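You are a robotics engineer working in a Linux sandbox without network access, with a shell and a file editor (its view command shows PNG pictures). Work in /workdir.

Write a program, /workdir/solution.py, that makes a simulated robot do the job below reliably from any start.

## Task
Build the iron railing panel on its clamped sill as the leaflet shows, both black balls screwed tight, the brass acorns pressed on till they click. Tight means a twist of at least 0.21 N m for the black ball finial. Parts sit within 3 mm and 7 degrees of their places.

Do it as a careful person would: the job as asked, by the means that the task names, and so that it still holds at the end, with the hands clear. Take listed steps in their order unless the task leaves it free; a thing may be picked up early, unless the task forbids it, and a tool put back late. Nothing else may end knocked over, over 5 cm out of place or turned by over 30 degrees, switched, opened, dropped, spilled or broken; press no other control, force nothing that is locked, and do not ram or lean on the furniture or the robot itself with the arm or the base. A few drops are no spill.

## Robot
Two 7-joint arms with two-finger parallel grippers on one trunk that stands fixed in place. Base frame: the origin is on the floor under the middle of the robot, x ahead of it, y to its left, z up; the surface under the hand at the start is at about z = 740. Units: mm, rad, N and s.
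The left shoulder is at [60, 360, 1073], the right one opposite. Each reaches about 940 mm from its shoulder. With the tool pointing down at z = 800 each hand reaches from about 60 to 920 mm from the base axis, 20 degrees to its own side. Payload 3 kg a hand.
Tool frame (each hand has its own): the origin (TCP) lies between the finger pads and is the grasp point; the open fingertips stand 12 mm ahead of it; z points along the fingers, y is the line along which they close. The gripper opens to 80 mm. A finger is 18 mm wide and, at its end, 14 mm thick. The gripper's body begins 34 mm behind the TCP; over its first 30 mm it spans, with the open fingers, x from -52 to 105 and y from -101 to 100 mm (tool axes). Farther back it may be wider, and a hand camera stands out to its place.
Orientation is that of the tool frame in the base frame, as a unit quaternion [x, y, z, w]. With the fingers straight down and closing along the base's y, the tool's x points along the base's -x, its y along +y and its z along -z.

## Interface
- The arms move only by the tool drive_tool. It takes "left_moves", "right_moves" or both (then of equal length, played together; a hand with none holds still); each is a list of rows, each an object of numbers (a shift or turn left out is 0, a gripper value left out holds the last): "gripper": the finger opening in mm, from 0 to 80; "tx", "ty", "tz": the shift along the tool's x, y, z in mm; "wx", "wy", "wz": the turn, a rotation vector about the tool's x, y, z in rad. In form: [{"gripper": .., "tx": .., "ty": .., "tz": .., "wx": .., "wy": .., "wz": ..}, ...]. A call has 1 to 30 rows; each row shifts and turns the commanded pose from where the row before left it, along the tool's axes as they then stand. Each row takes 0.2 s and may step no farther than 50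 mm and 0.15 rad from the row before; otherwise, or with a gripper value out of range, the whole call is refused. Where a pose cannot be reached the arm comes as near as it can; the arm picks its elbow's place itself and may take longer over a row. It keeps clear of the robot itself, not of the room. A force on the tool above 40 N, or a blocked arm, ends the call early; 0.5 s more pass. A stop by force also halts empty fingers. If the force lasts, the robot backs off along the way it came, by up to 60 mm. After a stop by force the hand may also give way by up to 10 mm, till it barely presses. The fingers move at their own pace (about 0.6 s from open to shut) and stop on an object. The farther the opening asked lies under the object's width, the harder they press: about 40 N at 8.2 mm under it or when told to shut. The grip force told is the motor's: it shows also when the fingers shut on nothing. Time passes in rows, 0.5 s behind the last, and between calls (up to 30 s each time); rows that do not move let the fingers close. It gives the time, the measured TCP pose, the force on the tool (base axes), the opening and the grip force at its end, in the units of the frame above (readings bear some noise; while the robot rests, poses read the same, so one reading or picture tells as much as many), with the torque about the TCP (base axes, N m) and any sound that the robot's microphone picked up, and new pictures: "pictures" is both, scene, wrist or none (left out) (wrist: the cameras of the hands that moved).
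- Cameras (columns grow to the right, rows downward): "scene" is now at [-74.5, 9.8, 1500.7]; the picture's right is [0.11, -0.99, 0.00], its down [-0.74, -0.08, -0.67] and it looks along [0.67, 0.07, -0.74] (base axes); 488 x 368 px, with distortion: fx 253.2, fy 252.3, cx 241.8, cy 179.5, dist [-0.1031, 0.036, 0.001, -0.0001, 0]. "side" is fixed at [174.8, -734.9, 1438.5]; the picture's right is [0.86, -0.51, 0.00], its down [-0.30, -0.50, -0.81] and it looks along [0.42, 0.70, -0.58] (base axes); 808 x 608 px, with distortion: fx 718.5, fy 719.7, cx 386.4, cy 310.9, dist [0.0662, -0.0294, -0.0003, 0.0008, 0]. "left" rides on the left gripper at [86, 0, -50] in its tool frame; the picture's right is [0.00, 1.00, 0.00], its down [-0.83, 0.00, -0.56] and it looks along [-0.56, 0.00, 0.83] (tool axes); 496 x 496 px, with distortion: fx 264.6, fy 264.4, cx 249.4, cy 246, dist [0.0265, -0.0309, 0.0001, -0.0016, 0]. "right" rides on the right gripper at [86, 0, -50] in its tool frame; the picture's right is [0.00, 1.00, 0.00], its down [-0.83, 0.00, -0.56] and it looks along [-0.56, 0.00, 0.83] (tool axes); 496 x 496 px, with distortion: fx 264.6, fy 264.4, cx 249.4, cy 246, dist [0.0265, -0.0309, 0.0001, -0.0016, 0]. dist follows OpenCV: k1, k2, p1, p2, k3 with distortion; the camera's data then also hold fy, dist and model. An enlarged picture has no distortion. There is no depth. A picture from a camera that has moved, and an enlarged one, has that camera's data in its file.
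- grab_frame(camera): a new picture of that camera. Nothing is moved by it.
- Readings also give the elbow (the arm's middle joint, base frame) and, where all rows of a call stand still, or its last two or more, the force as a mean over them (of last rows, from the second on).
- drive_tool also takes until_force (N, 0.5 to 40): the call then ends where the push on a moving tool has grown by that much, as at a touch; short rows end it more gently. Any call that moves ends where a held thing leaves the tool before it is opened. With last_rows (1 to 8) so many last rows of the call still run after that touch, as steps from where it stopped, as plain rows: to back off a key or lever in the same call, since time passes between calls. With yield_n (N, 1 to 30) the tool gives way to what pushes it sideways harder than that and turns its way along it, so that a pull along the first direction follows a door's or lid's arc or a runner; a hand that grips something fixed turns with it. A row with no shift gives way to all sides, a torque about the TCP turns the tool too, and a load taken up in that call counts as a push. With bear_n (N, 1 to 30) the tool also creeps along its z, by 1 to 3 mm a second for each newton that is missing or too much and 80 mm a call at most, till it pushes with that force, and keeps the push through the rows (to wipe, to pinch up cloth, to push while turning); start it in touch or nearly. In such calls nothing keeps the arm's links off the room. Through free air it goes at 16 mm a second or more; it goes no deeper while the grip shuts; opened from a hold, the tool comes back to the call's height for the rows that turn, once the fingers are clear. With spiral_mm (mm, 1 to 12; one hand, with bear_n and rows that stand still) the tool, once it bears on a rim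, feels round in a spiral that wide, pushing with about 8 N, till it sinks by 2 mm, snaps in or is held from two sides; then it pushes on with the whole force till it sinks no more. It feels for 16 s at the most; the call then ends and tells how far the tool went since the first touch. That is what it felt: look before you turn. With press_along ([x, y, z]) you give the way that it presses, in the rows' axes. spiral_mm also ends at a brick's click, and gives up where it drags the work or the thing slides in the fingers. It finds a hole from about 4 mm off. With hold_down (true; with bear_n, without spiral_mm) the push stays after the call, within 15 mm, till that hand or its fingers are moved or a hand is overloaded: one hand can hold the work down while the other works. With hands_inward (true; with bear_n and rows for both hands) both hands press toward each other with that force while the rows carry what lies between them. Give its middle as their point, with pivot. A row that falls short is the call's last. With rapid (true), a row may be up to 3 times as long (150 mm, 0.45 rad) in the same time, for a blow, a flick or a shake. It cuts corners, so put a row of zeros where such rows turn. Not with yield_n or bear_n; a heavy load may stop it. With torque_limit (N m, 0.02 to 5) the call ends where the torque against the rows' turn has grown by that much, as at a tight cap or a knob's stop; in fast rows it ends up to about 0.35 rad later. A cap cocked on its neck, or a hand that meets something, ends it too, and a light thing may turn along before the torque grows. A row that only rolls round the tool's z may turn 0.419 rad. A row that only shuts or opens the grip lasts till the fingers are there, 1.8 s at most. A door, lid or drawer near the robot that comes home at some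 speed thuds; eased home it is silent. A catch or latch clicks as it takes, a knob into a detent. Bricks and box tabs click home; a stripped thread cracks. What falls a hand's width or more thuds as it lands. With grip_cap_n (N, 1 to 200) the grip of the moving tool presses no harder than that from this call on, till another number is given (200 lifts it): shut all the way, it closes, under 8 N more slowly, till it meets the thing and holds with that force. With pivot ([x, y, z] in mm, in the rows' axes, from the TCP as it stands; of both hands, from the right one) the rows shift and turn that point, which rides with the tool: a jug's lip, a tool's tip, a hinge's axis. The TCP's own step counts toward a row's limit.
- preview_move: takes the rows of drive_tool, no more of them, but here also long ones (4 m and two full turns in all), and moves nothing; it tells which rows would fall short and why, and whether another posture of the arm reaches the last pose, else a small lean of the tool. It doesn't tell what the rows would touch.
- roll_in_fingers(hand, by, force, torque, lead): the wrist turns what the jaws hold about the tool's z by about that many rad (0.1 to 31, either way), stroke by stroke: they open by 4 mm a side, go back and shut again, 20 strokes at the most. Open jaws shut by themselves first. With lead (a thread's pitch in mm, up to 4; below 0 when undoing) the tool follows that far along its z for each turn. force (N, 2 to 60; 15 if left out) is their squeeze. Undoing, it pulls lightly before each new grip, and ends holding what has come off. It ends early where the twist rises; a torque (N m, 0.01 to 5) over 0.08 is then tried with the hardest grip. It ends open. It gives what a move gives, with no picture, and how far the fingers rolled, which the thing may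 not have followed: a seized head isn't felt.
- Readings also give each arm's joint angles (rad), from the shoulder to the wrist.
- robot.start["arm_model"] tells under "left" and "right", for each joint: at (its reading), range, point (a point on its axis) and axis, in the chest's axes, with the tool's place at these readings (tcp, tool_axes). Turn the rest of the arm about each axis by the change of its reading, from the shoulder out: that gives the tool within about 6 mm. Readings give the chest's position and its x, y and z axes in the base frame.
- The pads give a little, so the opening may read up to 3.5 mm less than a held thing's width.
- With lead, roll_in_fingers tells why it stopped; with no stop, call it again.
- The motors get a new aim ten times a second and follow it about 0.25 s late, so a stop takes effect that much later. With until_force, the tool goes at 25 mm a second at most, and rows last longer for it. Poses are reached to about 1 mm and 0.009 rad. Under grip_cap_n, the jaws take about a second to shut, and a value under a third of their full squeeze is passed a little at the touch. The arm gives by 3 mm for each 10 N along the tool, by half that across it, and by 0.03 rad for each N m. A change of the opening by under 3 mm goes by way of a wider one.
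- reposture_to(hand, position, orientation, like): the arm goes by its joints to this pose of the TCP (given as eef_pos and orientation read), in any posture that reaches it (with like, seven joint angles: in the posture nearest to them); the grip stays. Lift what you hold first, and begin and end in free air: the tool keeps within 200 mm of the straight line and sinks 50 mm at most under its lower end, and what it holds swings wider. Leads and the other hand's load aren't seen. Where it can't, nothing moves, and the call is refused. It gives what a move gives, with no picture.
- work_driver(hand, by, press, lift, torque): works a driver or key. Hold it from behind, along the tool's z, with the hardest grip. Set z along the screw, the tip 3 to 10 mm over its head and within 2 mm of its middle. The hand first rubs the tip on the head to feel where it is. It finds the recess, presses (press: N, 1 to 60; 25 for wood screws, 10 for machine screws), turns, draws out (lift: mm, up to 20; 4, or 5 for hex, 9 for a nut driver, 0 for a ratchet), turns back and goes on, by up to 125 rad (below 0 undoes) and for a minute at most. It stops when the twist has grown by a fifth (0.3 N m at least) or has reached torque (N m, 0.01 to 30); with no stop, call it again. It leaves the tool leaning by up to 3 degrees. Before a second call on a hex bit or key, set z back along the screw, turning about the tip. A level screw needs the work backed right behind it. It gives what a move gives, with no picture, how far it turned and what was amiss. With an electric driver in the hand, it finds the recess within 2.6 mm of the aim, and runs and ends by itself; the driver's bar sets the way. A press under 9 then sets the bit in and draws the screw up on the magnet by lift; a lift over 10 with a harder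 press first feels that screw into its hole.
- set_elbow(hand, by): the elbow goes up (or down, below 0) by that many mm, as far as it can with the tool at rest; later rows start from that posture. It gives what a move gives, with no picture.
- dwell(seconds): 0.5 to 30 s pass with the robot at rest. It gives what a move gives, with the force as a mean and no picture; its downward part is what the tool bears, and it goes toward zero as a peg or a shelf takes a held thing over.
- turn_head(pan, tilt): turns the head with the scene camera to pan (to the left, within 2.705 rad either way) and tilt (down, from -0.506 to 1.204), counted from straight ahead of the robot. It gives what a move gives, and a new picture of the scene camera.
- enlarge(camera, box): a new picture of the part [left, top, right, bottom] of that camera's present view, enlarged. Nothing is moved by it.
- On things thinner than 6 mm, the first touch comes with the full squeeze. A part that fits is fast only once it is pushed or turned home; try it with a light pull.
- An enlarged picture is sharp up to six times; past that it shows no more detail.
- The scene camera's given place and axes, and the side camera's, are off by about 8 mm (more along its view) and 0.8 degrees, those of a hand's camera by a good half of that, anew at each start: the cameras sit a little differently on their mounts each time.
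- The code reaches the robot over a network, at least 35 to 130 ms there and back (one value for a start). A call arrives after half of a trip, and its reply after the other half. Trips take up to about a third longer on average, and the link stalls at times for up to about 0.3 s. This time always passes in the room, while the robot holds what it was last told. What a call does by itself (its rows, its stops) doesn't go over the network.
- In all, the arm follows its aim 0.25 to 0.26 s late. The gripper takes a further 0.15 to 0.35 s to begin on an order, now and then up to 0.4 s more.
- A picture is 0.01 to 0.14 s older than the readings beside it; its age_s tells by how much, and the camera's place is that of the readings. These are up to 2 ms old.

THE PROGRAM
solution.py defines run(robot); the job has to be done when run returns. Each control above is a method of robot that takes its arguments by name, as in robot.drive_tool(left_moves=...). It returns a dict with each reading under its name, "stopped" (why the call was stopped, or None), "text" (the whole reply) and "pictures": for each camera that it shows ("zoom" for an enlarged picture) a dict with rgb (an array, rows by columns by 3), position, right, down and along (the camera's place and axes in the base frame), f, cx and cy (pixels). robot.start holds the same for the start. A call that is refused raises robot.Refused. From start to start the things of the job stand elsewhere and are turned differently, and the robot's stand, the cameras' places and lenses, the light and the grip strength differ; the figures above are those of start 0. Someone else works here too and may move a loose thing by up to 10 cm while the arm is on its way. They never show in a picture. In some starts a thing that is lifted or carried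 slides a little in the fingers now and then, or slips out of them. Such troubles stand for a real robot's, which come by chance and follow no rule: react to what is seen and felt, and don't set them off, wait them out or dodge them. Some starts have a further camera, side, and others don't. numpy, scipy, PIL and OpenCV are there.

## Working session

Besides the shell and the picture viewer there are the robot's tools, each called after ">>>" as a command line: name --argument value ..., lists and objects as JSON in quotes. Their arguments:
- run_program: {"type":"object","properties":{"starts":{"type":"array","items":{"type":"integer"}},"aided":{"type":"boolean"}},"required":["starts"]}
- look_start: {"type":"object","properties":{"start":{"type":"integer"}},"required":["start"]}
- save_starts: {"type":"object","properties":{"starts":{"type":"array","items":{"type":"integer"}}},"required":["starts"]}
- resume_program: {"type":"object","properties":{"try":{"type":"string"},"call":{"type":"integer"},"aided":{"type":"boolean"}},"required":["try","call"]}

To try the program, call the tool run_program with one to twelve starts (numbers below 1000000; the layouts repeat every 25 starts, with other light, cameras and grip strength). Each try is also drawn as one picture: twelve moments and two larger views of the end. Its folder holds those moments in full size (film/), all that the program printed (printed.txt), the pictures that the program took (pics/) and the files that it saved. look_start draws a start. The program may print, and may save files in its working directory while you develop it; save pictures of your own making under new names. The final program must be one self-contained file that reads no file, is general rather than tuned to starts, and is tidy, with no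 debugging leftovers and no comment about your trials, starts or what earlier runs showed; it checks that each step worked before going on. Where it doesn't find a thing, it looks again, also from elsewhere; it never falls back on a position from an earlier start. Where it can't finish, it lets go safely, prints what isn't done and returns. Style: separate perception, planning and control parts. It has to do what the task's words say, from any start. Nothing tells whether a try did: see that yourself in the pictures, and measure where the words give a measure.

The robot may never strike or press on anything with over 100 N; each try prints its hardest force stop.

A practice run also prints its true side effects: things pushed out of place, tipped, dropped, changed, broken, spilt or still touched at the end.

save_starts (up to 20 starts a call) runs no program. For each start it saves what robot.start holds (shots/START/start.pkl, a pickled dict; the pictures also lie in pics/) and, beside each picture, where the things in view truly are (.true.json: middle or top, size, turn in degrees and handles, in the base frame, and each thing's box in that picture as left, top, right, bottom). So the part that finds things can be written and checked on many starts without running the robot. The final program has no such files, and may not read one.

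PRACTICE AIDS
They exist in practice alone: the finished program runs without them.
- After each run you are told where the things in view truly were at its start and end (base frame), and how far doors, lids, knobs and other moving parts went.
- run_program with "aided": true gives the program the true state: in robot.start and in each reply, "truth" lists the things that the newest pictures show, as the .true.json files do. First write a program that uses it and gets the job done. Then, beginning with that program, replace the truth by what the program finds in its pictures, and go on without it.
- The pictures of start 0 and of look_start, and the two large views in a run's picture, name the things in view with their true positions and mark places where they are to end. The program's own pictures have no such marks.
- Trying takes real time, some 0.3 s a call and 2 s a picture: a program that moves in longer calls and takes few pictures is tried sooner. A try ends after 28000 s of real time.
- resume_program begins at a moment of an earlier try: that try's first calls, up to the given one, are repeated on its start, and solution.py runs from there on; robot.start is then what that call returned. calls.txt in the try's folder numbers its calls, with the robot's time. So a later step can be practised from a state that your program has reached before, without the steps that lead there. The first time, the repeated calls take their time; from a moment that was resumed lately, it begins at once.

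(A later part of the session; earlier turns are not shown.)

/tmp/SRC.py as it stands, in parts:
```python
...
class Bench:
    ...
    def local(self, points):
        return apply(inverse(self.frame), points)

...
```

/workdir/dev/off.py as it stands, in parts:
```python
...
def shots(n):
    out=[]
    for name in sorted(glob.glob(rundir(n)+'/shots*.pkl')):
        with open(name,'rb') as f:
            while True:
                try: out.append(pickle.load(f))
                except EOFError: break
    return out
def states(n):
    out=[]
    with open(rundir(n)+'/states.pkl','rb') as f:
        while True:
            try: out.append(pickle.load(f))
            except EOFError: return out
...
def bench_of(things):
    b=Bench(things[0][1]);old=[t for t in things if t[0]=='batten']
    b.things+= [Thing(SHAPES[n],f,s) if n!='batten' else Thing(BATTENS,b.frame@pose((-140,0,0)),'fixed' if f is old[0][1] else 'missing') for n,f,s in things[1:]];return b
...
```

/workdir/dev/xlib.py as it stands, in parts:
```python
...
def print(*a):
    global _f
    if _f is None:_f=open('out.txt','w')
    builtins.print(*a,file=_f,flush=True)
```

```bash
cd /workdir; cat src/30_views.py; cat dev/dbg.py dev/off.py dev/t53.py dev/t23.py dev/e6.py
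```

```text
# ======================================================================
# Perception: pictures and outlines
# ======================================================================

CAMERA_TILT = np.arctan2(0.5623, 0.8269)
CAMERA_MOUNT = pose((86, 0, -50), axes_from((-np.sin(CAMERA_TILT), 0, np.cos(CAMERA_TILT)),
                                            (-np.cos(CAMERA_TILT), 0, -np.sin(CAMERA_TILT))))


def colour_tone(image, colour):
    """Below 0 where a picture, scaled so that the table is white, shows this colour."""
    r, g, b = np.moveaxis(image, -1, 0)
    if colour == "iron":
        return np.maximum((r - 0.55 * np.minimum(b, 0.9) - 0.2) / 0.1, (g - 1.35 * r - 0.07) / 0.05)
    if colour == "brass":
        return (b - 0.62 * g + 0.04) / 0.12
    if colour == "walnut":
        return np.maximum(g - 0.68, 2 * (b - 0.97 * r)) / 0.12
    if colour == "cherry":
        return np.minimum((g - 0.915 * r) / 0.035, (0.95 - b + 4 * np.maximum(0, 1.12 * g - b)) / 0.1)
    return np.maximum(1.17 * r - b, 0.6 - r) / 0.12


class View:
    """A picture with its camera. `image` is scaled so that the bare table is (1, 1, 1);
    `robot` holds the robot's boxes at that moment: all of them, and the dark ones.
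    `told` is the tool pose that came with a hand's picture."""

    def __init__(self, image, frame, lens, distortion=(0, 0, 0, 0, 0), valid=None, robot=None):
        self.image, self.frame, self.robot = image, frame, robot
        self.lens = np.array(lens, float)
        self.distortion = np.array(distortion, float)
        self.height, self.width = image.shape[:2]
        self.valid = np.ones((self.height, self.width), bool) if valid is None else valid
        self.told = None
        self._tones = {}

    @property
    def eye(self):
        return self.frame[:3, 3]

    def tone(self, colour):
        if colour not in self._tones:
            self._tones[colour] = colour_tone(self.image, colour).astype(np.float32)
        return self._tones[colour]

    def depth(self, points):
        return (np.asarray(points) - self.eye) @ self.frame[:3, 2]

    def scale(self, point):
        """Pixels per mm at that point."""
        return self.lens[0] / max(self.depth(point), 1.0)

    def project(self, points):
        local = (np.asarray(points, float) - self.eye) @ self.frame[:3, :3]
        flat = local[..., :2] / np.maximum(local[..., 2:], 1.0)
        if self.distortion.any():
            k1, k2, p1, p2, _ = self.distortion
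            x, y = flat[..., 0], flat[..., 1]
            square = np.minimum(x * x + y * y, 2.0)
            gain = 1 + k1 * square + k2 * square ** 2
            flat = np.stack([x * gain + 2 * p1 * x * y + p2 * (square + 2 * x * x),
                             y * gain + p1 * (square + 2 * y * y) + 2 * p2 * x * y], axis=-1)
        return flat * self.lens[:2] + self.lens[2:]

    def shows(self, points, border=0):
        pixels = self.project(points)
        inside = (pixels >= border) & (pixels <= (self.width - 1 - border, self.height - 1 - border))
        return inside.all(axis=-1) & (self.depth(points) > 10)

    def rays(self, pixels):
        fx, fy, cx, cy = self.lens
        flat = cv2.undistortPoints(np.array(pixels, float).reshape(-1, 1, 2),
                                   np.array([[fx, 0, cx], [0, fy, cy], [0, 0, 1]]), self.distortion).reshape(-1, 2)
        rays = np.c_[flat, np.ones(len(flat))] @ self.frame[:3, :3].T
        return rays / np.linalg.norm(rays, axis=1, keepdims=True)

    def flattened(self, centre, half, pixel):
        """The level plane through `centre` as a camera at the same place would see it looking
        straight down: columns run along x, rows against y, `pixel` mm apart."""
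        columns, rows = (int(round(h / pixel)) for h in np.broadcast_to(half, 2))
        x, y = np.meshgrid(np.arange(-columns, columns + 1) * pixel, np.arange(rows, -rows - 1, -1) * pixel)
        points = np.stack([x, y, np.zeros_like(x)], axis=-1) + centre
        pixels = self.project(points).astype(np.float32)
        spread = 0.4 * pixel * self.scale(centre)
        image = cv2.GaussianBlur(self.image, (0, 0), spread) if 0.6 < spread < 6 else self.image
        image = cv2.remap(image, pixels[..., 0], pixels[..., 1], cv2.INTER_LINEAR)
        focal = (self.eye[2] - centre[2]) / pixel
        offset = (self.eye - centre) / pixel
        return View(image, pose(self.eye, np.diag([1.0, -1.0, -1.0])),
                    (focal, focal, columns + offset[0], rows - offset[1]), valid=self.shows(points, 1),
                    robot=self.robot)

    def paint(self, canvas, pieces, frame, value=255, zoom=1):
        """Fills the outlines of convex pieces; returns each one's corners in order round it."""
        points = apply(frame, np.vstack(pieces))
        ahead = self.depth(points) > 5
        pixels = np.clip((self.project(points) + 0.5) * zoom - 0.5, -30000, 30000).astype(np.float32)
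        rings, first = [], 0
        for piece in pieces:
            mine = slice(first, first + len(piece))
            first += len(piece)
            order = cv2.convexHull(pixels[mine], returnPoints=False)[:, 0] if ahead[mine].all() else []
            if len(order):
                cv2.fillConvexPoly(canvas, np.round(pixels[mine][order] * 16).astype(np.int32), value, cv2.LINE_8, 4)
            rings.append(piece[order])
        return rings

    def silhouette(self, shape, frame):
        """The share of each pixel that the shape covers."""
        canvas = np.zeros((self.height * 3, self.width * 3), np.uint8)
        self.paint(canvas, shape.pieces + shape.rough, frame, zoom=3)
        return cv2.resize(canvas, (self.width, self.height), interpolation=cv2.INTER_AREA).astype(np.float32) / 255

    def distances(self, boxes, stride=4):
        """For each pixel the distance to the nearest box, from rays `stride` pixels apart."""
        columns, rows = -(-self.width // stride), -(-self.height // stride)
        grid = np.stack(np.meshgrid(np.arange(columns), np.arange(rows)), axis=-1) * stride + (stride - 1) / 2
        nearest = ray_hits(self.eye, self.rays(grid), boxes).reshape(rows, columns).astype(np.float32)
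        nearest = cv2.erode(nearest, cv2.getStructuringElement(cv2.MORPH_CROSS, (3, 3)))
        return np.repeat(np.repeat(nearest, stride, axis=0), stride, axis=1)[:self.height, :self.width]


def ray_hits(eye, rays, boxes):
    """How far each ray goes before it enters a box."""
    nearest = np.full(len(rays), 1e6)
    size, offset = boxes.half + boxes.radius[:, None], boxes.centre - eye
    bound, distance = (size ** 2).sum(axis=1), (offset ** 2).sum(axis=1)
    ray, box = np.nonzero((distance - np.maximum(rays @ offset.T, 0) ** 2 < bound))
    start = -np.einsum("mi,mij->mj", offset, boxes.axes)[box]
    way = np.einsum("pi,pij->pj", rays[ray], boxes.axes[box])
    way[np.abs(way) < 1e-9] = 1e-9
    one, two = (-size[box] - start) / way, (size[box] - start) / way
    enter, leave = np.minimum(one, two).max(axis=1), np.maximum(one, two).min(axis=1)
    hit = (enter < leave) & (enter > 0)
    np.minimum.at(nearest, ray[hit], enter[hit])
    return nearest


@dataclass
class Sight:
    """A view, the pixels in it that can tell something about the thing looked for, and the
    boxes that this thing may stand in or behind."""
    view: View
    open: np.ndarray
    screens: Boxes

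    def evidence(self, colour):
        return np.clip(-self.view.tone(colour), -1, 1) * self.open

    def outline(self, shape, frame):
        points, normals = outline(self.view, shape, frame)
        way = apply(frame, points) - self.view.eye
        length = np.linalg.norm(way, axis=1)
        bare = ray_hits(self.view.eye, way / length[:, None], self.screens) > length - 1.0
        return points[bare], normals[bare]


def sample(image, pixels):
    pixels = np.asarray(pixels, np.float32)
    rows = pixels.reshape(len(pixels), -1, 2)
    values = cv2.remap(image, rows[..., 0], rows[..., 1], cv2.INTER_LINEAR, borderMode=cv2.BORDER_CONSTANT)
    return values.reshape(pixels.shape[:-1])


def outline(view, shape, frame):
    """Points of the shape that lie on its outline in the view, and the outward normals there."""
    canvas = np.zeros((view.height * 2, view.width * 2), np.uint8)
    rings = view.paint(canvas, shape.pieces + shape.rough, frame, zoom=2)[:len(shape.pieces)]
    rings = [ring for ring in rings if len(ring) > 2]
    if not rings:
        return np.zeros((0, 3)), np.zeros((0, 2))
    first, last = np.vstack(rings), np.vstack([np.roll(ring, -1, axis=0) for ring in rings])
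    way = view.project(apply(frame, last)) - view.project(apply(frame, first))
    length = np.linalg.norm(way, axis=1)
    spacing = max(2.5, view.scale(apply(frame, shape.middle)) * shape.reach / 45)
    count = np.minimum(np.round(length / spacing + 0.15), 200).astype(int)
    edge = np.repeat(np.arange(len(first)), count)
    if not len(edge):
        return np.zeros((0, 3)), np.zeros((0, 2))
    share = (np.arange(len(edge)) - np.repeat(np.cumsum(count) - count, count) + 0.5) / count[edge]
    points = first[edge] + share[:, None] * (last - first)[edge]
    normals = (way[:, ::-1] * (1, -1) / np.maximum(length, 1e-9)[:, None])[edge]
    pixels = view.project(apply(frame, points))
    clear = np.ones(len(points), bool)
    for out in (1.3, 2.6):
        clear &= sample(canvas, (pixels + out * normals) * 2 + 0.5) < 100
    return points[clear], normals[clear]


def find_edges(sight, colour, pixels, normals, reach):
    """For outline points: how far outward the colour's border lies, and which of them can be seen."""
    steps = np.arange(-reach - 3, reach + 4)
    line = pixels[:, None] + steps[None, :, None] * normals[:, None]
    aside = normals[:, None, ::-1] * (1, -1)
    tone = np.clip(sight.view.tone(colour), -1.6, 4.0)
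    profile = sum(sample(tone, line + k * aside) for k in (-1, 0, 1)) / 3
    open_line = sample(sight.open.astype(np.uint8) * 255, line) > 250
    seen = open_line[:, reach + 1:reach + 6].all(axis=1)
    rise = (profile[:, 4:] - profile[:, :-4] + 1.5 * (profile[:, 3:-1] - profile[:, 1:-3])) / 2.5
    inner = rise[:, 1:-1]
    usable = open_line[:, 5:-1] & open_line[:, 3:-3] & (inner >= rise[:, 2:]) & (inner >= rise[:, :-2])
    usable &= np.minimum(profile[:, :-6], profile[:, 1:-5]) < 0.4
    weight = np.where(usable, np.sqrt(np.maximum(inner, 0)), 0) * np.exp(-0.5 * (steps[3:-3] / (reach + 1)) ** 2)
    best = weight.argmax(axis=1)
    index = np.arange(len(pixels))
    a, b, c = rise[index, best], rise[index, best + 1], rise[index, best + 2]
    offset = best - reach + np.clip(0.5 * (a - c) / np.minimum(a - 2 * b + c, -1e-6), -0.5, 0.5)
    return np.where(seen & (b > 0.3) & (weight[index, best] > 0), offset, np.nan), seen


@dataclass
class Fit:
    """A pose, the share of the outline that could be seen, and how well that agrees, from 0 to 1."""
    frame: np.ndarray
    seen: float
    match: float

    def good(self, match, seen=0.1):
        return self.match >= match and self.seen >= seen


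def fit_outline(shape, frame, sights, freedom, farthest):
    """Moves the shape till its outlines lie on the colour's borders in all sights.

    `freedom` is a 6 x n matrix of the steps (shift and turn of the shape's middle, base axes)
    by which the true pose may well differ from the given one. Borders are looked for up to
    `farthest` mm off at first."""
    centre = apply(frame, shape.middle)

    def posed(amounts):
        step = freedom @ amounts
        return shifted(turned_about(frame, centre, step[3:]), step[:3])

    amounts = np.zeros(freedom.shape[1])
    for reach in [1.2 * farthest, *np.geomspace(1.2 * farthest, 1.2, int(4 + np.log2(farthest))), 1.2]:
        here, found = posed(amounts), []
        for sight in sights:
            points, normals = sight.outline(shape, here)
            if not len(points):
                continue
            scale = sight.view.scale(centre)
            pixels = sight.view.project(apply(here, points))
            offset, _ = find_edges(sight, shape.colour, pixels, normals, int(max(2, reach * scale)))
            ok = np.isfinite(offset)
            found.append((sight.view, points[ok], normals[ok], (pixels * normals).sum(axis=1)[ok] + offset[ok],
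                          max(0.6, 0.3 * reach * scale)))

        def misses(values):
            moved = posed(values)
            return np.concatenate([np.zeros(0)] + [((view.project(apply(moved, points)) * normals).sum(axis=1) - aims)
                                                   / spread for view, points, normals, aims, spread in found])

        for _ in range(3):
            miss = misses(amounts)
            slope = np.column_stack([(misses(amounts + 1e-3 * e) - miss) / 1e-3 for e in np.eye(len(amounts))])
            weight = 0.3 / (1 + miss ** 2) ** 1.5
            amounts = amounts - np.linalg.solve(slope.T @ (weight[:, None] * slope) + np.eye(len(amounts)),
                                                slope.T @ (weight * miss) + amounts)
    return judge(shape, posed(amounts), sights)


def judge(shape, frame, sights):
    shares, agree, count = [], 0, 0
    for sight in sights:
        points, normals = sight.outline(shape, frame)
        if not len(points):
            continue
        slack = max(1.6, sight.view.scale(apply(frame, shape.middle)) * (0.7 + shape.reach / 300))
        offset, seen = find_edges(sight, shape.colour, sight.view.project(apply(frame, points)), normals,
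                                  int(slack) + 1)
        shares.append(seen.mean())
        count += seen.sum()
        agree += np.nansum(1 / (1 + (offset / slack) ** 4))
    return Fit(frame, float(np.mean(shares or 0.0)), agree / max(count, 1))


def freedom_of(shift, turn, axes=None):
    """Steps of so many mm along, and rad about, three axes."""
    axes = np.eye(3) if axes is None else axes
    steps = np.zeros((6, 6))
    steps[:3, :3] = axes * np.broadcast_to(shift, 3)
    steps[3:, 3:] = axes * np.broadcast_to(turn, 3)
    return steps


def without_spin(freedom, shape, frame):
    """The same steps less the turn about the part's long axis, of which its outline tells little."""
    if shape is SCROLL:
        return freedom
    axis = frame[:3, 1 if shape is RAIL else 2]
    return np.vstack([freedom[:3], freedom[3:] - np.outer(axis, axis @ freedom[3:])])


def fit_either_way(shape, frame, sights, freedom):
    """The fit of a bar or post that may lie end for end, or slid along its length, from this pose."""
    flips = (np.eye(4), pose(EZ * SHOULDER, rotation(EX * np.pi)))
    fits = [fit_outline(shape, frame @ pose(EZ * slide) @ flip, sights, freedom, 5.0)
            for flip in flips for slide in (0, -8, 8, -16, 16, -24, 24)]
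    return max(fits, key=lambda fit: fit.match + judge(POST_ENDS if shape is POST else shape, fit.frame, sights).match)


def match_templates(shape, poses, flats, pixel, half):
    """The best (score, pose) of these poses when shifted by up to `half` mm along flattened sights."""
    best = (-1.0, None)
    masked, rim = (0.0, 60 / pixel) if shape is LEAFLET else (-0.5, max(1.5, 2.0 / pixel))
    evidence = [np.where(flat.open, flat.evidence(shape.colour), masked).astype(np.float32) for flat in flats]
    anchor = apply(poses[0], shape.middle)
    for frame in poses:
        score = 0
        for flat, signs in zip(flats, evidence):
            template, corner = template_of(flat.view, shape, frame, rim)
            spot = flat.view.project(np.r_[anchor[:2], flat.view.eye[2] - flat.view.lens[0] * pixel])
            origin = tuple(int(v) for v in np.round(spot - corner))
            score = score + cv2.filter2D(signs, -1, template, anchor=origin, borderType=cv2.BORDER_REPLICATE)
        score /= 2 * len(flats)
        row, column = (size // 2 for size in score.shape)
        span = int(half / pixel)
        _, peak, _, at = cv2.minMaxLoc(score[row - span:row + span + 1, column - span:column + span + 1])
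        if peak > best[0]:
            best = (peak, shifted(frame, np.r_[(np.array(at) - span) * (pixel, -pixel), 0]))
    return best


def template_of(view, shape, frame, rim):
    """The shape's silhouette with a negative rim round it, and the pixel of its top left corner."""
    points = apply(frame, shape.points)
    foot = np.r_[apply(frame, shape.middle)[:2], points[:, 2].min()]
    pixels = view.project(np.vstack([points, foot, foot + EZ * 30, foot - EZ * 30]))
    corner = np.floor(pixels.min(axis=0) - 2 * rim - 2)
    width, height = (np.ceil(pixels.max(axis=0) + 2 * rim + 2) - corner).astype(int)
    small = View(np.zeros((height, width), np.uint8), view.frame, view.lens - np.r_[0, 0, corner])
    inside = small.silhouette(shape, frame)
    away = cv2.distanceTransform((inside < 0.4).astype(np.uint8), cv2.DIST_L2, 3)
    around = ((away > 1.2) & (away <= 1.2 + rim)).astype(np.float32)
    return inside / inside.sum() - around / around.sum(), corner

# ---- development logging ----
import builtins, pickle, time
_f = open('out.txt', 'w')
_t0 = time.time()
def log(*a):
    np.set_printoptions(precision=2, suppress=True, linewidth=170)
    builtins.print(*a, file=_f, flush=True)
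_call = Rig.call
_cf = open('trace.txt', 'w')
_n = [0]
def _traced(self, control, **k):
    t = time.time(); _n[0] += 1
    try:
        r = _call(self, control, **k)
    except Exception as e:
        builtins.print(_n[0], control, 'REFUSED', e, file=_cf, flush=True); raise
    h = k.get('hand') or ('left' if 'left_moves' in k else 'right' if 'right_moves' in k else None)
    s = {a: (len(b) if a.endswith('moves') and len(b) > 1 else ([{x: round(y, 3) for x, y in b[0].items() if abs(y) > 1e-4 or x == 'gripper'}] if a.endswith('moves') else b)) for a, b in k.items() if a not in ('like', 'orientation', 'position')}
    extra = [l for l in r['text'].split('\n') if not l.startswith(('left_', 'right_', 'time_s', 'chest', 'head', 'left joints', 'right joints', 'taken', 'truth'))]
    if h: extra += [r.get(h + x) for x in ('_eef_pos', '_wrist_force', '_finger_gap', '_finger_force')]
    builtins.print(_n[0], '%.0f/%.1f' % (time.time() - _t0, time.time() - t), r.get('time_s'), control, s, extra, file=_cf, flush=True)
    return r
Rig.call = _traced
_shots = []
_view_of = Eyes.view_of
def _keep(self, name, picture, frame):
    v = _view_of(self, name, picture, frame)
    b = self.mover.bench
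    pk = lambda B: (B.centre, B.axes, B.half, B.radius)
    d = dict(n=len(_shots), call=_n[0], name=name, picture=picture, frame=frame, white=np.median(self.whites[name], axis=0), last_white=self.whites[name][-1],
             robot=[pk(x) for x in v.robot], tools={s: a.tool for s, a in self.arms.items()}, gaps={s: a.gap for s, a in self.arms.items()},
             joints={s: a.limb.joints for s, a in self.arms.items()},
             things=b and [(t.shape.name, t.frame, t.state) for t in b.things], truth=self.rig.readings.get('truth'))
    d['picture'] = {k: (cv2.imencode('.png', x)[1] if k == 'rgb' else x) for k, x in picture.items()}
    v.n = len(_shots); _shots.append(1)
    with open('shots%02d.pkl' % (v.n // 40), 'ab') as f: pickle.dump(d, f)
    return v
Eyes.view_of = _keep
import base64, traceback
_SHAPES={s.name:s for s in (SCROLL,BAR,POST,RAIL,BALL,ACORN,LEAFLET,RACK,BLOCK,BATTENS,SILL)}
_START={}
def checkpoint(job):
    b=job.bench
    if b is None: return
    lens={k:{x:(np.zeros(y.shape[:2]+(3,),'uint8').shape if x=='rgb' else y) for x,y in p.items()} for k,p in job.rig.robot.start['pictures'].items()}
    d=dict(things=[(t.shape.name,t.frame,t.state) for t in b.things],mounts=job.eyes.mounts,offsets=job.eyes.offsets,whites=job.eyes.whites,call=_n[0],
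      seats=[b.things.index(s.part) if s.part else None for s in job.seats],lens=lens,arm_model=job.rig.robot.start['arm_model'],
      joints={s:(a.limb.joints,a.limb.tool) for s,a in job.arms.items()},
      arms={s:(a.aim,a.part and b.things.index(a.part),a.part and (a.grasp.hold,a.grasp.width,a.grasp.square,a.grasp.hooked),a.held_gap) for s,a in job.arms.items()})
    with open('states.pkl','ab') as f: pickle.dump(d,f)
    log('-- call',_n[0],'t',job.rig.readings['time_s'],'real %.0f'%(time.time()-_t0),'cpu %.0f'%time.process_time())
class _Proxy:
    def __init__(s,r,start): s._r=r;s.start=start
    def __getattr__(s,k): return getattr(s._r,k)
def resumed(robot,blob):
    d=pickle.loads(base64.b64decode(blob))
    st=dict(robot.start);st['arm_model']=d['arm_model']
    st['pictures']={k:{x:(np.zeros(y,'uint8') if x=='rgb' else y) for x,y in p.items()} for k,p in d['lens'].items()}
    job=Job(_Proxy(robot,st));_n[0]=d['call']
    b=Bench(d['things'][0][1]);b.things+=[Thing(_SHAPES[n],f,s) for n,f,s in d['things'][1:]]
    job.mover.bench=b;job.mover.unseen=Boxes.spanning([]);job.eyes.level=b.level
    job.eyes.mounts,job.eyes.offsets,job.eyes.whites=d['mounts'],d['offsets'],d['whites']
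    job.set_up(b)
    for s,k in zip(job.seats,d['seats']): s.part=None if k is None else b.things[k]
    for s,(aim,k,g,gap) in d['arms'].items():
        a=job.arms[s];a.aim=aim;a.held_gap=gap
        if k: a.part=b.things[k];a.grasp=Grasp(g[0],g[1],square=g[2],hooked=len(g)>3 and g[3]);a.note_load()
    return job
import glob,pickle,sys,time,types
sys.path.insert(0,'/workdir/dev')
exec(compile('\n\n'.join(open(f).read() for f in sorted(glob.glob('/workdir/src/[0-9]*.py'))),'SRC','exec'),globals())
open('/tmp/SRC.py','w').write('\n\n'.join(open(f).read() for f in sorted(glob.glob('/workdir/src/[0-9]*.py'))))
import tr
from mont import mont
from PIL import Image
np.set_printoptions(precision=2,suppress=True,linewidth=170)
log=print
SHAPES={s.name:s for s in (SCROLL,BAR,POST,RAIL,BALL,ACORN,LEAFLET,RACK,BLOCK,BATTENS,SILL)}
def rundir(n): return glob.glob(f'/workdir/runs/{n:03d}_*')[0] if isinstance(n,int) else '/workdir/runs/%03d_start%d'%n
def shots(n):
    out=[]
    for name in sorted(glob.glob(rundir(n)+'/shots*.pkl')):
        with open(name,'rb') as f:
            while True:
                try: out.append(pickle.load(f))
                except EOFError: break
    return out
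def states(n):
    out=[]
    with open(rundir(n)+'/states.pkl','rb') as f:
        while True:
            try: out.append(pickle.load(f))
            except EOFError: return out
def view(d):
    p=dict(d['picture']);p['rgb']=cv2.imdecode(p['rgb'],cv2.IMREAD_COLOR)
    v=picture_view(p,d['frame'],d['white'],tuple(Boxes(*x) for x in d['robot']));v.rgb=p['rgb'];v.n=d['n'];return v
def bench_of(things):
    b=Bench(things[0][1]);old=[t for t in things if t[0]=='batten']
    b.things+= [Thing(SHAPES[n],f,s) if n!='batten' else Thing(BATTENS,b.frame@pose((-140,0,0)),'fixed' if f is old[0][1] else 'missing') for n,f,s in things[1:]];return b
def show(v,things=(),sight=None,k=1):
    im=(np.clip(v.image*(.72,.62,.48),0,1)**.75*255).astype('uint8')
    if sight is not None: im[~sight.open]=(im[~sight.open]*.5+(0,0,90)).astype('uint8')
    im=cv2.resize(im,None,fx=k,fy=k,interpolation=cv2.INTER_CUBIC)
    for t in things:
        p,_=outline(v,t.shape,t.frame)
        if len(p):
            for u in (v.project(apply(t.frame,p))+.5)*k-.5:
                if 0<=u[0]<im.shape[1]-1 and 0<=u[1]<im.shape[0]-1: im[int(round(u[1])),int(round(u[0]))]=(0,255,0)
    return im
from off import *
def setup_views(key):
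    S=shots(key);st=states(key)[0]
    D=[d for d in S if d['call']<=st['call'] and d['name']!='scene']
    V=[]
    for side in ('right','left'):
        mine=[d for d in D if d['name']==side and d['frame'][2,3]>740+330 and d['picture']['f']<300]
        for d in mine[-4:]:
            v=view(d);v.frame=shifted(picture_frame(d['picture']),-np.mean(st['offsets'][side],axis=0))@st['mounts'][side];V.append(v)
    return V,bench_of(st['things']),S
if __name__=='__main__':
  rows=[]
  for key,P,col in (((35,102),(777,-279,761),'brass'),((35,109),(471,-281,765),'iron'),((35,108),(574,-435,757),'iron')):
    V,b,S=setup_views(key);P=np.array(P,float);print(key,[v.n for v in V],b.local(P))
    near=sorted([v for v in V if v.shows(P)],key=lambda v:angle_between(P-v.eye,-EZ))[:4]
    row=[]
    for v in near:
        f=v.flattened(P,100,0.6);s=b.sight(f,col,P,40,on_table=True)
        row.append(show(f,(),s))
    row+=[np.zeros_like(row[0])]*(4-len(row))
    rows.append(np.hstack(row))
  Image.fromarray(np.vstack(rows)).save('/tmp/b.png')
from off import *
from t6 import Fake
def state_job(run,st,call):
    with open(rundir((run,st))+'/states.pkl','rb') as f:
        while True:
            d=pickle.load(f)
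            if d['call']==call: break
    r=Fake();r.start=tr.start(st%25);r.start['arm_model']=d['arm_model'];job=Job(r)
    b=job.mover.bench=bench_of(d['things']);job.mover.unseen=Boxes.spanning([]);job.set_up(b)
    for s,k in zip(job.seats,d['seats']): s.part=None if k is None else b.things[k]
    for side,a in job.arms.items():
        aim,k,g,gap=d['arms'][side]
        if 'joints' in d: a.limb.joints,a.limb.tool=d['joints'][side]
        else:
            P=job.mover.planner.postures(side,[aim],Boxes.spanning([]))
            if P: a.limb.joints,a.limb.tool=P[0][1],aim
        if k: a.part=b.things[k];a.grasp=Grasp(g[0],g[1],square=g[2],hooked=len(g)>3 and g[3]);a.note_load();a.part.frame=a.limb.tool@inverse(g[0])
    return job
if __name__=='__main__':
    job=state_job(13,18,533);b=job.bench;arm=job.arms['left'];p=arm.part
    for t in b.things: print(t.shape.name,t.state,b.local(t.middle).round(),end='; ')
    for spots in job.transfers.table_berths(p,10):
        bs=job.resting_berths(p,spots,True)
        L=job.transfers.landings(p.shape,[(0.,arm.grasp)],bs,b.obstacles([p]))
        print(b.local(spots[0].frame[:3,3]),heading_of(spots[0].frame),spots[0].cost,len(L),job.transfers.landing('left',p,arm.grasp,bs) is not None)
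_run=run
def run(robot):
    try: _run(robot)
    except Exception: log(traceback.format_exc())
    log('time',time.time()-_t0,time.process_time())
```

```bash
cd /workdir; cat src/20_drawings.py; cat > dev/t54.py <<'EOF'
from off import *
for key in ((35,102),(35,109),(35,108)):
    S=shots(key)
    b=bench_of(states(key)[0]['things'])
    print(key,len(S))
    for d in S[:34]:
        print(d['n'],d['call'],d['name'],b.local(d['frame'][:3,3]).round(),round(d['picture']['f']))
    break
EOF
python3 dev/t54.py; grep -v '^--' runs/035_start102/out.txt | tail -40
```

```text
# ======================================================================
# The kit's drawings
# ======================================================================

SILL_HEIGHT = 28.0
SEAT_HEIGHT = 28.8
HOLE_PITCH = 37.5
TENON = 22.0
SHOULDER = 135.0
RAIL_THICKNESS = 8.0
BATTEN_HEIGHT = 12.0
THREAD_PITCH = 1.25
TENON_PLAY = 0.125


@dataclass
class Shape:
    """A rigid thing, as convex pieces for the pictures and as boxes for the planner.

    `rests` are the ways it can lie, the usual one first, as poses over the spot of the table
    under its middle. It looks the same after a turn by `period` about its own z."""
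    name: str
    colour: str
    pieces: list
    boxes: Boxes
    middle: np.ndarray
    period: float
    rough: list = field(default_factory=list)
    rests: list = field(default_factory=list)

    def __post_init__(self):
        self.middle = np.array(self.middle, float)
        self.points = np.vstack(self.pieces + self.rough)
        self.reach = float(np.linalg.norm(self.points - self.middle, axis=1).max())

    def lying(self, turn, raised=0.0):
        """Its pose when turned that way, with the lowest point on the table or raised over it."""
        axes = rotation(turn) if np.ndim(turn) == 1 else turn
        middle = axes @ self.middle
        return pose([-middle[0], -middle[1], raised - (self.points @ axes.T)[:, 2].min()], axes)


def loft(*rings):
    """A convex piece through rings of (outline, height)."""
    return np.vstack([np.c_[outline, np.full(len(outline), z)] for outline, z in rings])


def oblong(x, y=None):
    return np.array([(-1, -1), (1, -1), (1, 1), (-1, 1)]) * (x / 2, (x if y is None else y) / 2)


def polygon(radius, corners=16):
    angles = (np.arange(corners) + 0.5) * 2 * np.pi / corners
    return radius * np.c_[np.cos(angles), np.sin(angles)]


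def bevelled(width, bevel):
    """A square with its corners cut."""
    return np.vstack([oblong(width, width - 2 * bevel), oblong(width - 2 * bevel, width)])


def slab(x, y, low, high, at=(0, 0)):
    return loft((oblong(x, y) + at, low), (oblong(x, y) + at, high))


def tenon():
    return loft((oblong(5.5), -TENON), (bevelled(9.8, 0.8), 2.9 - TENON), (bevelled(9.8, 0.8), 0))


def draw_scroll():
    strap = np.array([(2, 8), (3.3, 15), (5.4, 20), (8.1, 25), (11.8, 30), (16, 35), (19.8, 40), (22.6, 45),
                      (24.2, 50), (24.5, 54.5), (23.8, 59), (21.5, 64), (17.8, 67.6), (12.8, 68.9), (8.4, 67.5),
                      (5.1, 64), (3.9, 59), (4.8, 54.4), (7.3, 51.4), (10.5, 50.8), (12.9, 52.7)])
    way = np.gradient(strap, axis=0)
    across = way[:, ::-1] * (1, -1) / np.linalg.norm(way, axis=1, keepdims=True) * 1.5
    pieces = [tenon(), slab(15.5, 15.5, 0, 8.4)]
    for side, k in itertools.product((-1, 1), range(len(strap) - 1)):
        quad = np.vstack([strap[k:k + 2] + across[k:k + 2], strap[k:k + 2] - across[k:k + 2]]) * (side, 1)
        pieces.append(np.vstack([np.c_[np.full(4, x), quad] for x in (-7.1, 7.1)]))
    boxes = Boxes.spanning([(-5, 5, -5, 5, -TENON, 0), (-8, 8, -8, 8, 0, 9), (-7, 7, -9, 9, 9, 24),
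                            (-7, 7, -18, 18, 24, 36), (-7, 7, -26, 26, 36, 70.5)])
    shape = Shape("scroll", "iron", pieces, boxes, (0, 0, 24.5), np.pi)
    flat = rotation(EY * np.pi / 2)
    leans = [(0, 0), (0.42, 0), (-0.42, 0), (0, 0.45), (0, -0.45), (-0.15, 0.9), (-0.15, -0.9), (-0.25, 1.4), (-0.25, -1.4)]
    shape.rests = [shape.lying(rotation(EY * pitch) @ rotation(EX * roll) @ flat) for pitch, roll in leans]
    return shape


def draw_bar():
    pin = loft((polygon(3.9, 10), SHOULDER), (polygon(3.9, 10), SHOULDER + 18), (polygon(1.85, 10), SHOULDER + 21))
    square = bevelled(13.85, 0.8)
    pieces = [tenon(), loft((square, 0), (square, 29)), loft((square, 113), (square, SHOULDER)), pin]
    twist = loft((polygon(8.2, 10), 29), (polygon(8.2, 10), 113))
    boxes = Boxes.spanning([(-5, 5, -5, 5, -TENON, 0), (-8, 8, -8, 8, 0, SHOULDER),
                            (-4, 4, -4, 4, SHOULDER, SHOULDER + 21)])
    shape = Shape("bar", "iron", pieces, boxes, (0, 0, 67), np.pi / 2, rough=[twist])
    shape.rests = [shape.lying(EY * (np.pi / 2 + pitch)) for pitch in (0, 0.2, -0.2)]
    return shape


def draw_post(*stretches):
    """The post, with the outline taken from these stretches of its shaft."""
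    stud = loft((polygon(3.9, 10), SHOULDER), (polygon(3.9, 10), SHOULDER + 19))
    square = bevelled(15.55, 0.5)
    pieces = [tenon()] + [loft((square, low), (square, high)) for low, high in stretches]
    boxes = Boxes.spanning([(-5, 5, -5, 5, -TENON, 0), (-8, 8, -8, 8, 0, SHOULDER),
                            (-4, 4, -4, 4, SHOULDER, SHOULDER + 19)])
    shape = Shape("post", "iron", pieces, boxes, (0, 0, 66), np.pi / 2, rough=[stud, loft((square, 0), (square, SHOULDER))])
    shape.rests = [shape.lying(EY * (np.pi / 2 + pitch)) for pitch in (0, 0.2, -0.2)]
    return shape


def draw_rail():
    half = RAIL_THICKNESS / 2
    hole = polygon(5.1, 12)
    cell = hole / np.abs(hole).max(axis=1, keepdims=True) * 12.5
    pieces = [slab(25, 5.5, -half, half, (0, side * 165.25)) for side in (-1, 1)]
    pieces += [slab(25, 50, -half, half, (0, 75 * k + 37.5)) for k in range(-2, 2)]
    for k, n in itertools.product(range(-2, 3), range(12)):
        wedge = np.vstack([hole[[n - 1, n]], cell[[n - 1, n]]]) + (0, 75 * k)
        pieces.append(loft((wedge, -half), (wedge, half)))
    shape = Shape("rail", "iron", pieces, Boxes.spanning([(-12.5, 12.5, -168, 168, -half, half)]), (0, 0, 0), np.pi)
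    shape.rests = [shape.lying(EY * roll) for roll in (0, 0.3, -0.3, 0.6, -0.6)]
    return shape


def draw_ball():
    head = loft((polygon(9.8, 8), 12.1), (polygon(14.35, 8), 19.1), (polygon(14.35, 8), 30.7), (polygon(8, 8), 37.6))
    stem = loft((polygon(11), 0), (polygon(11), 12))
    boxes = Boxes.spanning([(-4, 4, -4, 4, 6, 12, 6), (-6, 6, -6, 6, 20, 30, 8)])
    shape = Shape("ball", "iron", [stem, head], boxes, (0, 0, 19), np.pi / 4)
    shape.rests = [shape.lying(EY * pitch) for pitch in (0, 0.27, 1.55, 2.3, np.pi)]
    return shape


def draw_acorn():
    rings = ((8.4, 0), (8.4, 17)), ((13.2, 16.6), (14.5, 23), (12.5, 24)), ((1.8, 38), (2.4, 42.9))
    dome = (12.5, 24), (12.25, 28), (11.2, 32.7), (8.15, 36.8), (3.6, 39.3)
    pieces = [loft(*((polygon(r), z) for r, z in ring)) for ring in (*rings, dome)]
    boxes = Boxes.spanning([(-3, 3, -3, 3, 5.5, 12, 5.5), (-5, 5, -5, 5, 22, 33, 9.5)])
    shape = Shape("acorn", "brass", pieces, boxes, (0, 0, 21.3), 0.0)
    shape.rests = [shape.lying(EY * pitch) for pitch in (0, 0.18, 1.3, 1.9)]
    return shape


def draw_fixture(name, colour, period, *slabs):
    """A fixed thing of slabs (x size, y size, bottom, top[, centre]) over its foot on the table."""
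    pieces = [slab(*s) for s in slabs]
    boxes = Boxes.spanning([np.column_stack([p.min(axis=0), p.max(axis=0)]).ravel() for p in pieces])
    shape = Shape(name, colour, pieces, boxes, (0, 0, max(s[3] for s in slabs) / 2), period)
    shape.rests = [np.eye(4)]
    return shape


def draw_leaflet():
    slope = np.arctan2(134, 265)
    lean = pose((-96.5, 0, 0), rotation(EY * slope))
    sheet = apply(lean, slab(2, 420, 0, 297))
    boxes = Boxes.joined([Boxes.spanning([(-2, 60, -211, 211, 0, 297)]).placed(lean),
                          Boxes.spanning([(-96, 97, -211, 211, 0, 20), (0, 97, -211, 211, 0, 200)])])
    shape = Shape("leaflet", "paper", [sheet], boxes, (-30, 0, 132), 2 * np.pi)
    shape.rests = [np.eye(4)]
    return shape


SCROLL, BAR, RAIL, BALL, ACORN = draw_scroll(), draw_bar(), draw_rail(), draw_ball(), draw_acorn()
POST, POST_ENDS = draw_post((0, SHOULDER)), draw_post((0, 8), (SHOULDER - 8, SHOULDER))
UPRIGHTS, FINIALS = (BAR, POST), (BALL, ACORN)
KIT = (RAIL, BALL, BALL, ACORN, ACORN, ACORN, SCROLL, SCROLL, SCROLL, SCROLL)
LEAFLET = draw_leaflet()
RACK = draw_fixture("rack", "walnut", np.pi, (144, 164, 0, 28), (144, 188, 0, 4))
BLOCK = draw_fixture("block", "walnut", np.pi, (124, 129, 0, 28), (124, 153, 0, 4))
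BATTENS = draw_fixture("battens", "cherry", np.pi, *((58, 16, 0, BATTEN_HEIGHT, (0, y)) for y in (-112, 112)))
SILL = draw_fixture("sill", "iron", np.pi, (70, 418, 0, 6), (26, 340, 0, SILL_HEIGHT),
                    *((24, 38, 0, 35, (0, y)) for y in (-182, 182)),
                    *((14, 14, 0, 41, (0, y)) for y in (-186, 186)),
                    *((12, 12, 0, 12, (x, y)) for x in (-25, 25) for y in (-198, 198)))
SILL_PLATE = SILL.pieces.pop(0)
BLOCK_SOCKETS = [(x, y, 28) for x in (-40, 40) for y in (-43, 43)]
BLOCK_TOPS = [(-40, 0, 28), (40, 0, 28), (0, 43, 28), (0, -43, 28)]
RACK_SOCKETS = [(BAR, (50, y, 28)) for y in (-60, 0, 60)] + [(POST, (-50, y, 28)) for y in (-30, 30)]
SOCKETS = {"sill": [(0, HOLE_PITCH * hole, SEAT_HEIGHT) for hole in range(-4, 5)],
           "rack": [socket for _, socket in RACK_SOCKETS], "block": BLOCK_SOCKETS}

# The leaflet's steps: the part, the holes of the sill that it goes in or over, and its height.
RAIL_TOP = SEAT_HEIGHT + SHOULDER + RAIL_THICKNESS
STEPS = ((SCROLL, (-3, -1, 1, 3), SEAT_HEIGHT), (BAR, (-2, 0, 2), SEAT_HEIGHT), (POST, (-4, 4), SEAT_HEIGHT),
         (RAIL, (0,), RAIL_TOP - RAIL_THICKNESS / 2), (BALL, (-4, 4), RAIL_TOP), (ACORN, (-2, 0, 2), RAIL_TOP))
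PANEL = [(shape, pose((0, HOLE_PITCH * hole, height))) for shape, holes, height in STEPS for hole in holes]

# The bench in the sill's frame: its top, the fences behind it and on its left, and a fence post.
BENCH_TOP = (-238, 460, -598, 598)
FENCES = [(540, 900, -2000, 2000, -740, 1500), (-2000, 900, 684, 1000, -740, 1500), (-775, -672, 596, 700, -740, 1500)]
# The robot's own plate and the head's pole, in the base frame.
ROBOT_PLATE = (-200, 175, -520, 520, 700, 740)
HEAD_POLE = (-160, -60, -45, 45, 740, 1560)


@dataclass(eq=False)
class Thing:
    """A thing on the bench, the views that show it there, the holds that failed on it and the spots it was dragged from.

    It is fixed, loose, held, fitted or missing."""
    shape: Shape
    frame: np.ndarray
    state: str = "loose"
    views: list = field(default_factory=list)
    failed: list = field(default_factory=list)
    trail: list = field(default_factory=list)

    @property
    def middle(self):
        return apply(self.frame, self.shape.middle)

    @property
    def points(self):
        return apply(self.frame, self.shape.points)

    def boxes(self):
        return self.shape.boxes.placed(self.frame)
(35, 102) 230
0 5 scene [-596.   19.  762.] 231
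1 8 right [-27.   8. 367.] 334
2 11 right [-85.  62. 145.] 265
3 14 right [-130.   -0.  189.] 265
4 17 right [-46. -52. 160.] 265
5 20 right [ -30. -127.  241.] 352
6 23 right [  40. -105.  158.] 265
7 26 right [ 48. -49. 239.] 306
8 30 right [-112.  -28.  381.] 349
9 33 right [ 88. -58. 381.] 350
10 36 right [-111. -387.  381.] 350
11 39 right [  89. -387.  381.] 349
12 43 left [-34.  -0. 366.] 334
13 46 left [-93. -63. 145.] 265
14 49 left [-139.   -2.  188.] 265
15 52 left [-53.  50. 160.] 265
16 55 left [-39. 125. 241.] 352
17 58 left [ 32. 102. 158.] 265
18 61 left [ 40.  47. 238.] 306
19 65 left [-107.   60.  387.] 355
20 68 left [ 17.  59. 372.] 355
21 71 left [ 93. 399. 387.] 354
22 74 left [-107.  399.  387.] 354
23 78 right [-18. -61. 155.] 540
24 82 right [  6.  70. 131.] 540
25 86 right [-17. -71. 101.] 375
26 100 right [  89. -447.  127.] 540
27 104 right [ 231. -533.  128.] 542
28 108 left [-22. 201. 146.] 894
29 113 left [ 61.  61. 147.] 894
30 119 right [ 74.  66. 125.] 788
31 133 left [ 66. 149. 146.] 900
32 137 left [207. 232. 146.] 900
33 141 right [ 47. -54. 127.] 542
  rolled [-0.45  0.72 -2.55] None 15.708 [0.02 0.   2.97]
  rolled [-0.15  0.52 -0.55] the twist at the wrist rose to the torque asked for 3.211 [ 0.   -0.01  0.32]
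post turn [122, 123] 0.63 0.85 [-0.04 -0.11  5.95]
  squared left 15.9 [-0.6 -0.3  0. ] [ 0.    0.03 -0.03] lean 1.31
  pushing [-1.8  0.6  8.4] 28.5 0.006666666666666665
  snug [-0.1  0.4 -0.4] [ 0.03 -0.02  0.  ] (1.0267735582659232, 0.5104100046024604)
  twists [-0.6 -0.9 -2.8] [0.   0.11 0.13 0.17 0.15 0.1  0.13 0.23 0.2  0.25 0.24 0.25 0.31 0.34]
post turn [124, 125] 0.62 0.95 [-0.   -0.1   0.65]
seated? ball [126] 0.52 1.00 [ 0.   -0.13  1.36] lean 0.013
seated? ball [126, 127] 0.49 0.96 [ 1.12 -0.45  0.21] lean 0.006
inspect acorn [128, 129] 1.00 0.79 [ -38.4 -220.3   21.3] (0.643892008699699, 0.0)
transfer acorn [ -38.4 -220.3   21.3] -> seat [  0.  -75.  171.8] left width 28 cost 1.76 leans 0.26 0.26
still there acorn 130 1.00 0.96 0.4
grip acorn left short -0.6 gap 27.9 of 28.0 [ 0.5  0.4 -0.1] lean 0.26
  unturned 0.78
held acorn [131, 132] 0.59 0.78 slide [0.17 0.02 0.42] turn [0. 0. 0.]
acorn short 0.1 [-0.4  1.6 -1. ] [-0.04  0.03 -0.02] [0.46 0.24 0.14] ['heard: snap']
  pressed short 0.0 [-2.3  3.9 15. ] ['heard: snap']
seated? acorn [133, 134] 1.00 0.76 [ 0.08 -0.05  0.89] lean 0.008
inspect acorn [135, 136] 1.00 0.85 [  89.18 -203.7    21.3 ] (0.10545088933855488, 0.0)
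transfer acorn [  89.18 -203.7    21.3 ] -> seat [  0.    0.  171.8] right width 28 cost 5.58 leans 0.00 0.00
still there acorn 137 1.00 0.85 0.3
grip acorn right short 0.7 gap 28.1 of 28.0 [0.3 0.4 0.5] lean 0.00
  unturned 0.69
held acorn [138, 139] 0.46 0.69 slide [-0.74  0.11  0.5 ] turn [0. 0. 0.]
acorn short 0.1 [-0.4 -0.1 -0.4] [ 0.   -0.02  0.01] [0.63 0.54 0.1 ] ['heard: snap']
  pressed short 0.1 [-0.4 -0.6 13.9] ['heard: snap']
seated? acorn [140, 141] 1.00 0.83 [0.06 0.51 0.32] lean 0.005
TROUBLE a acorn was not found 862 
TROUBLE a acorn was not found 887 
TROUBLE a acorn was not found 912 
TROUBLE a acorn was not found 937 
TROUBLE a acorn was not found 962 
TROUBLE a acorn was not found 987 
TROUBLE a acorn was not found 1012 
TROUBLE a acorn was not found 1037 
TROUBLE a acorn was not found 1062 
TROUBLE a acorn was not found 1087 
TROUBLE a acorn was not found 1112 
time 1506.5360095500946 85.090370129
```

```bash
cd /workdir; sed -i "s/ and d\['picture'\]\['f'\]<300\]/][:5]/; s/for d in mine\[-4:\]/for d in mine[1:]/" dev/t53.py; python3 dev/t53.py
```

```text
(35, 102) [8, 9, 10, 11, 19, 20, 21, 22] [ 261.67 -249.29   21.  ]
(35, 109) [8, 9, 10, 11, 19, 20, 21, 22] [   6.25 -250.82   24.35]
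(35, 108) [8, 9, 10, 11, 19, 20, 21, 22] [   8.86 -454.97   16.68]
```

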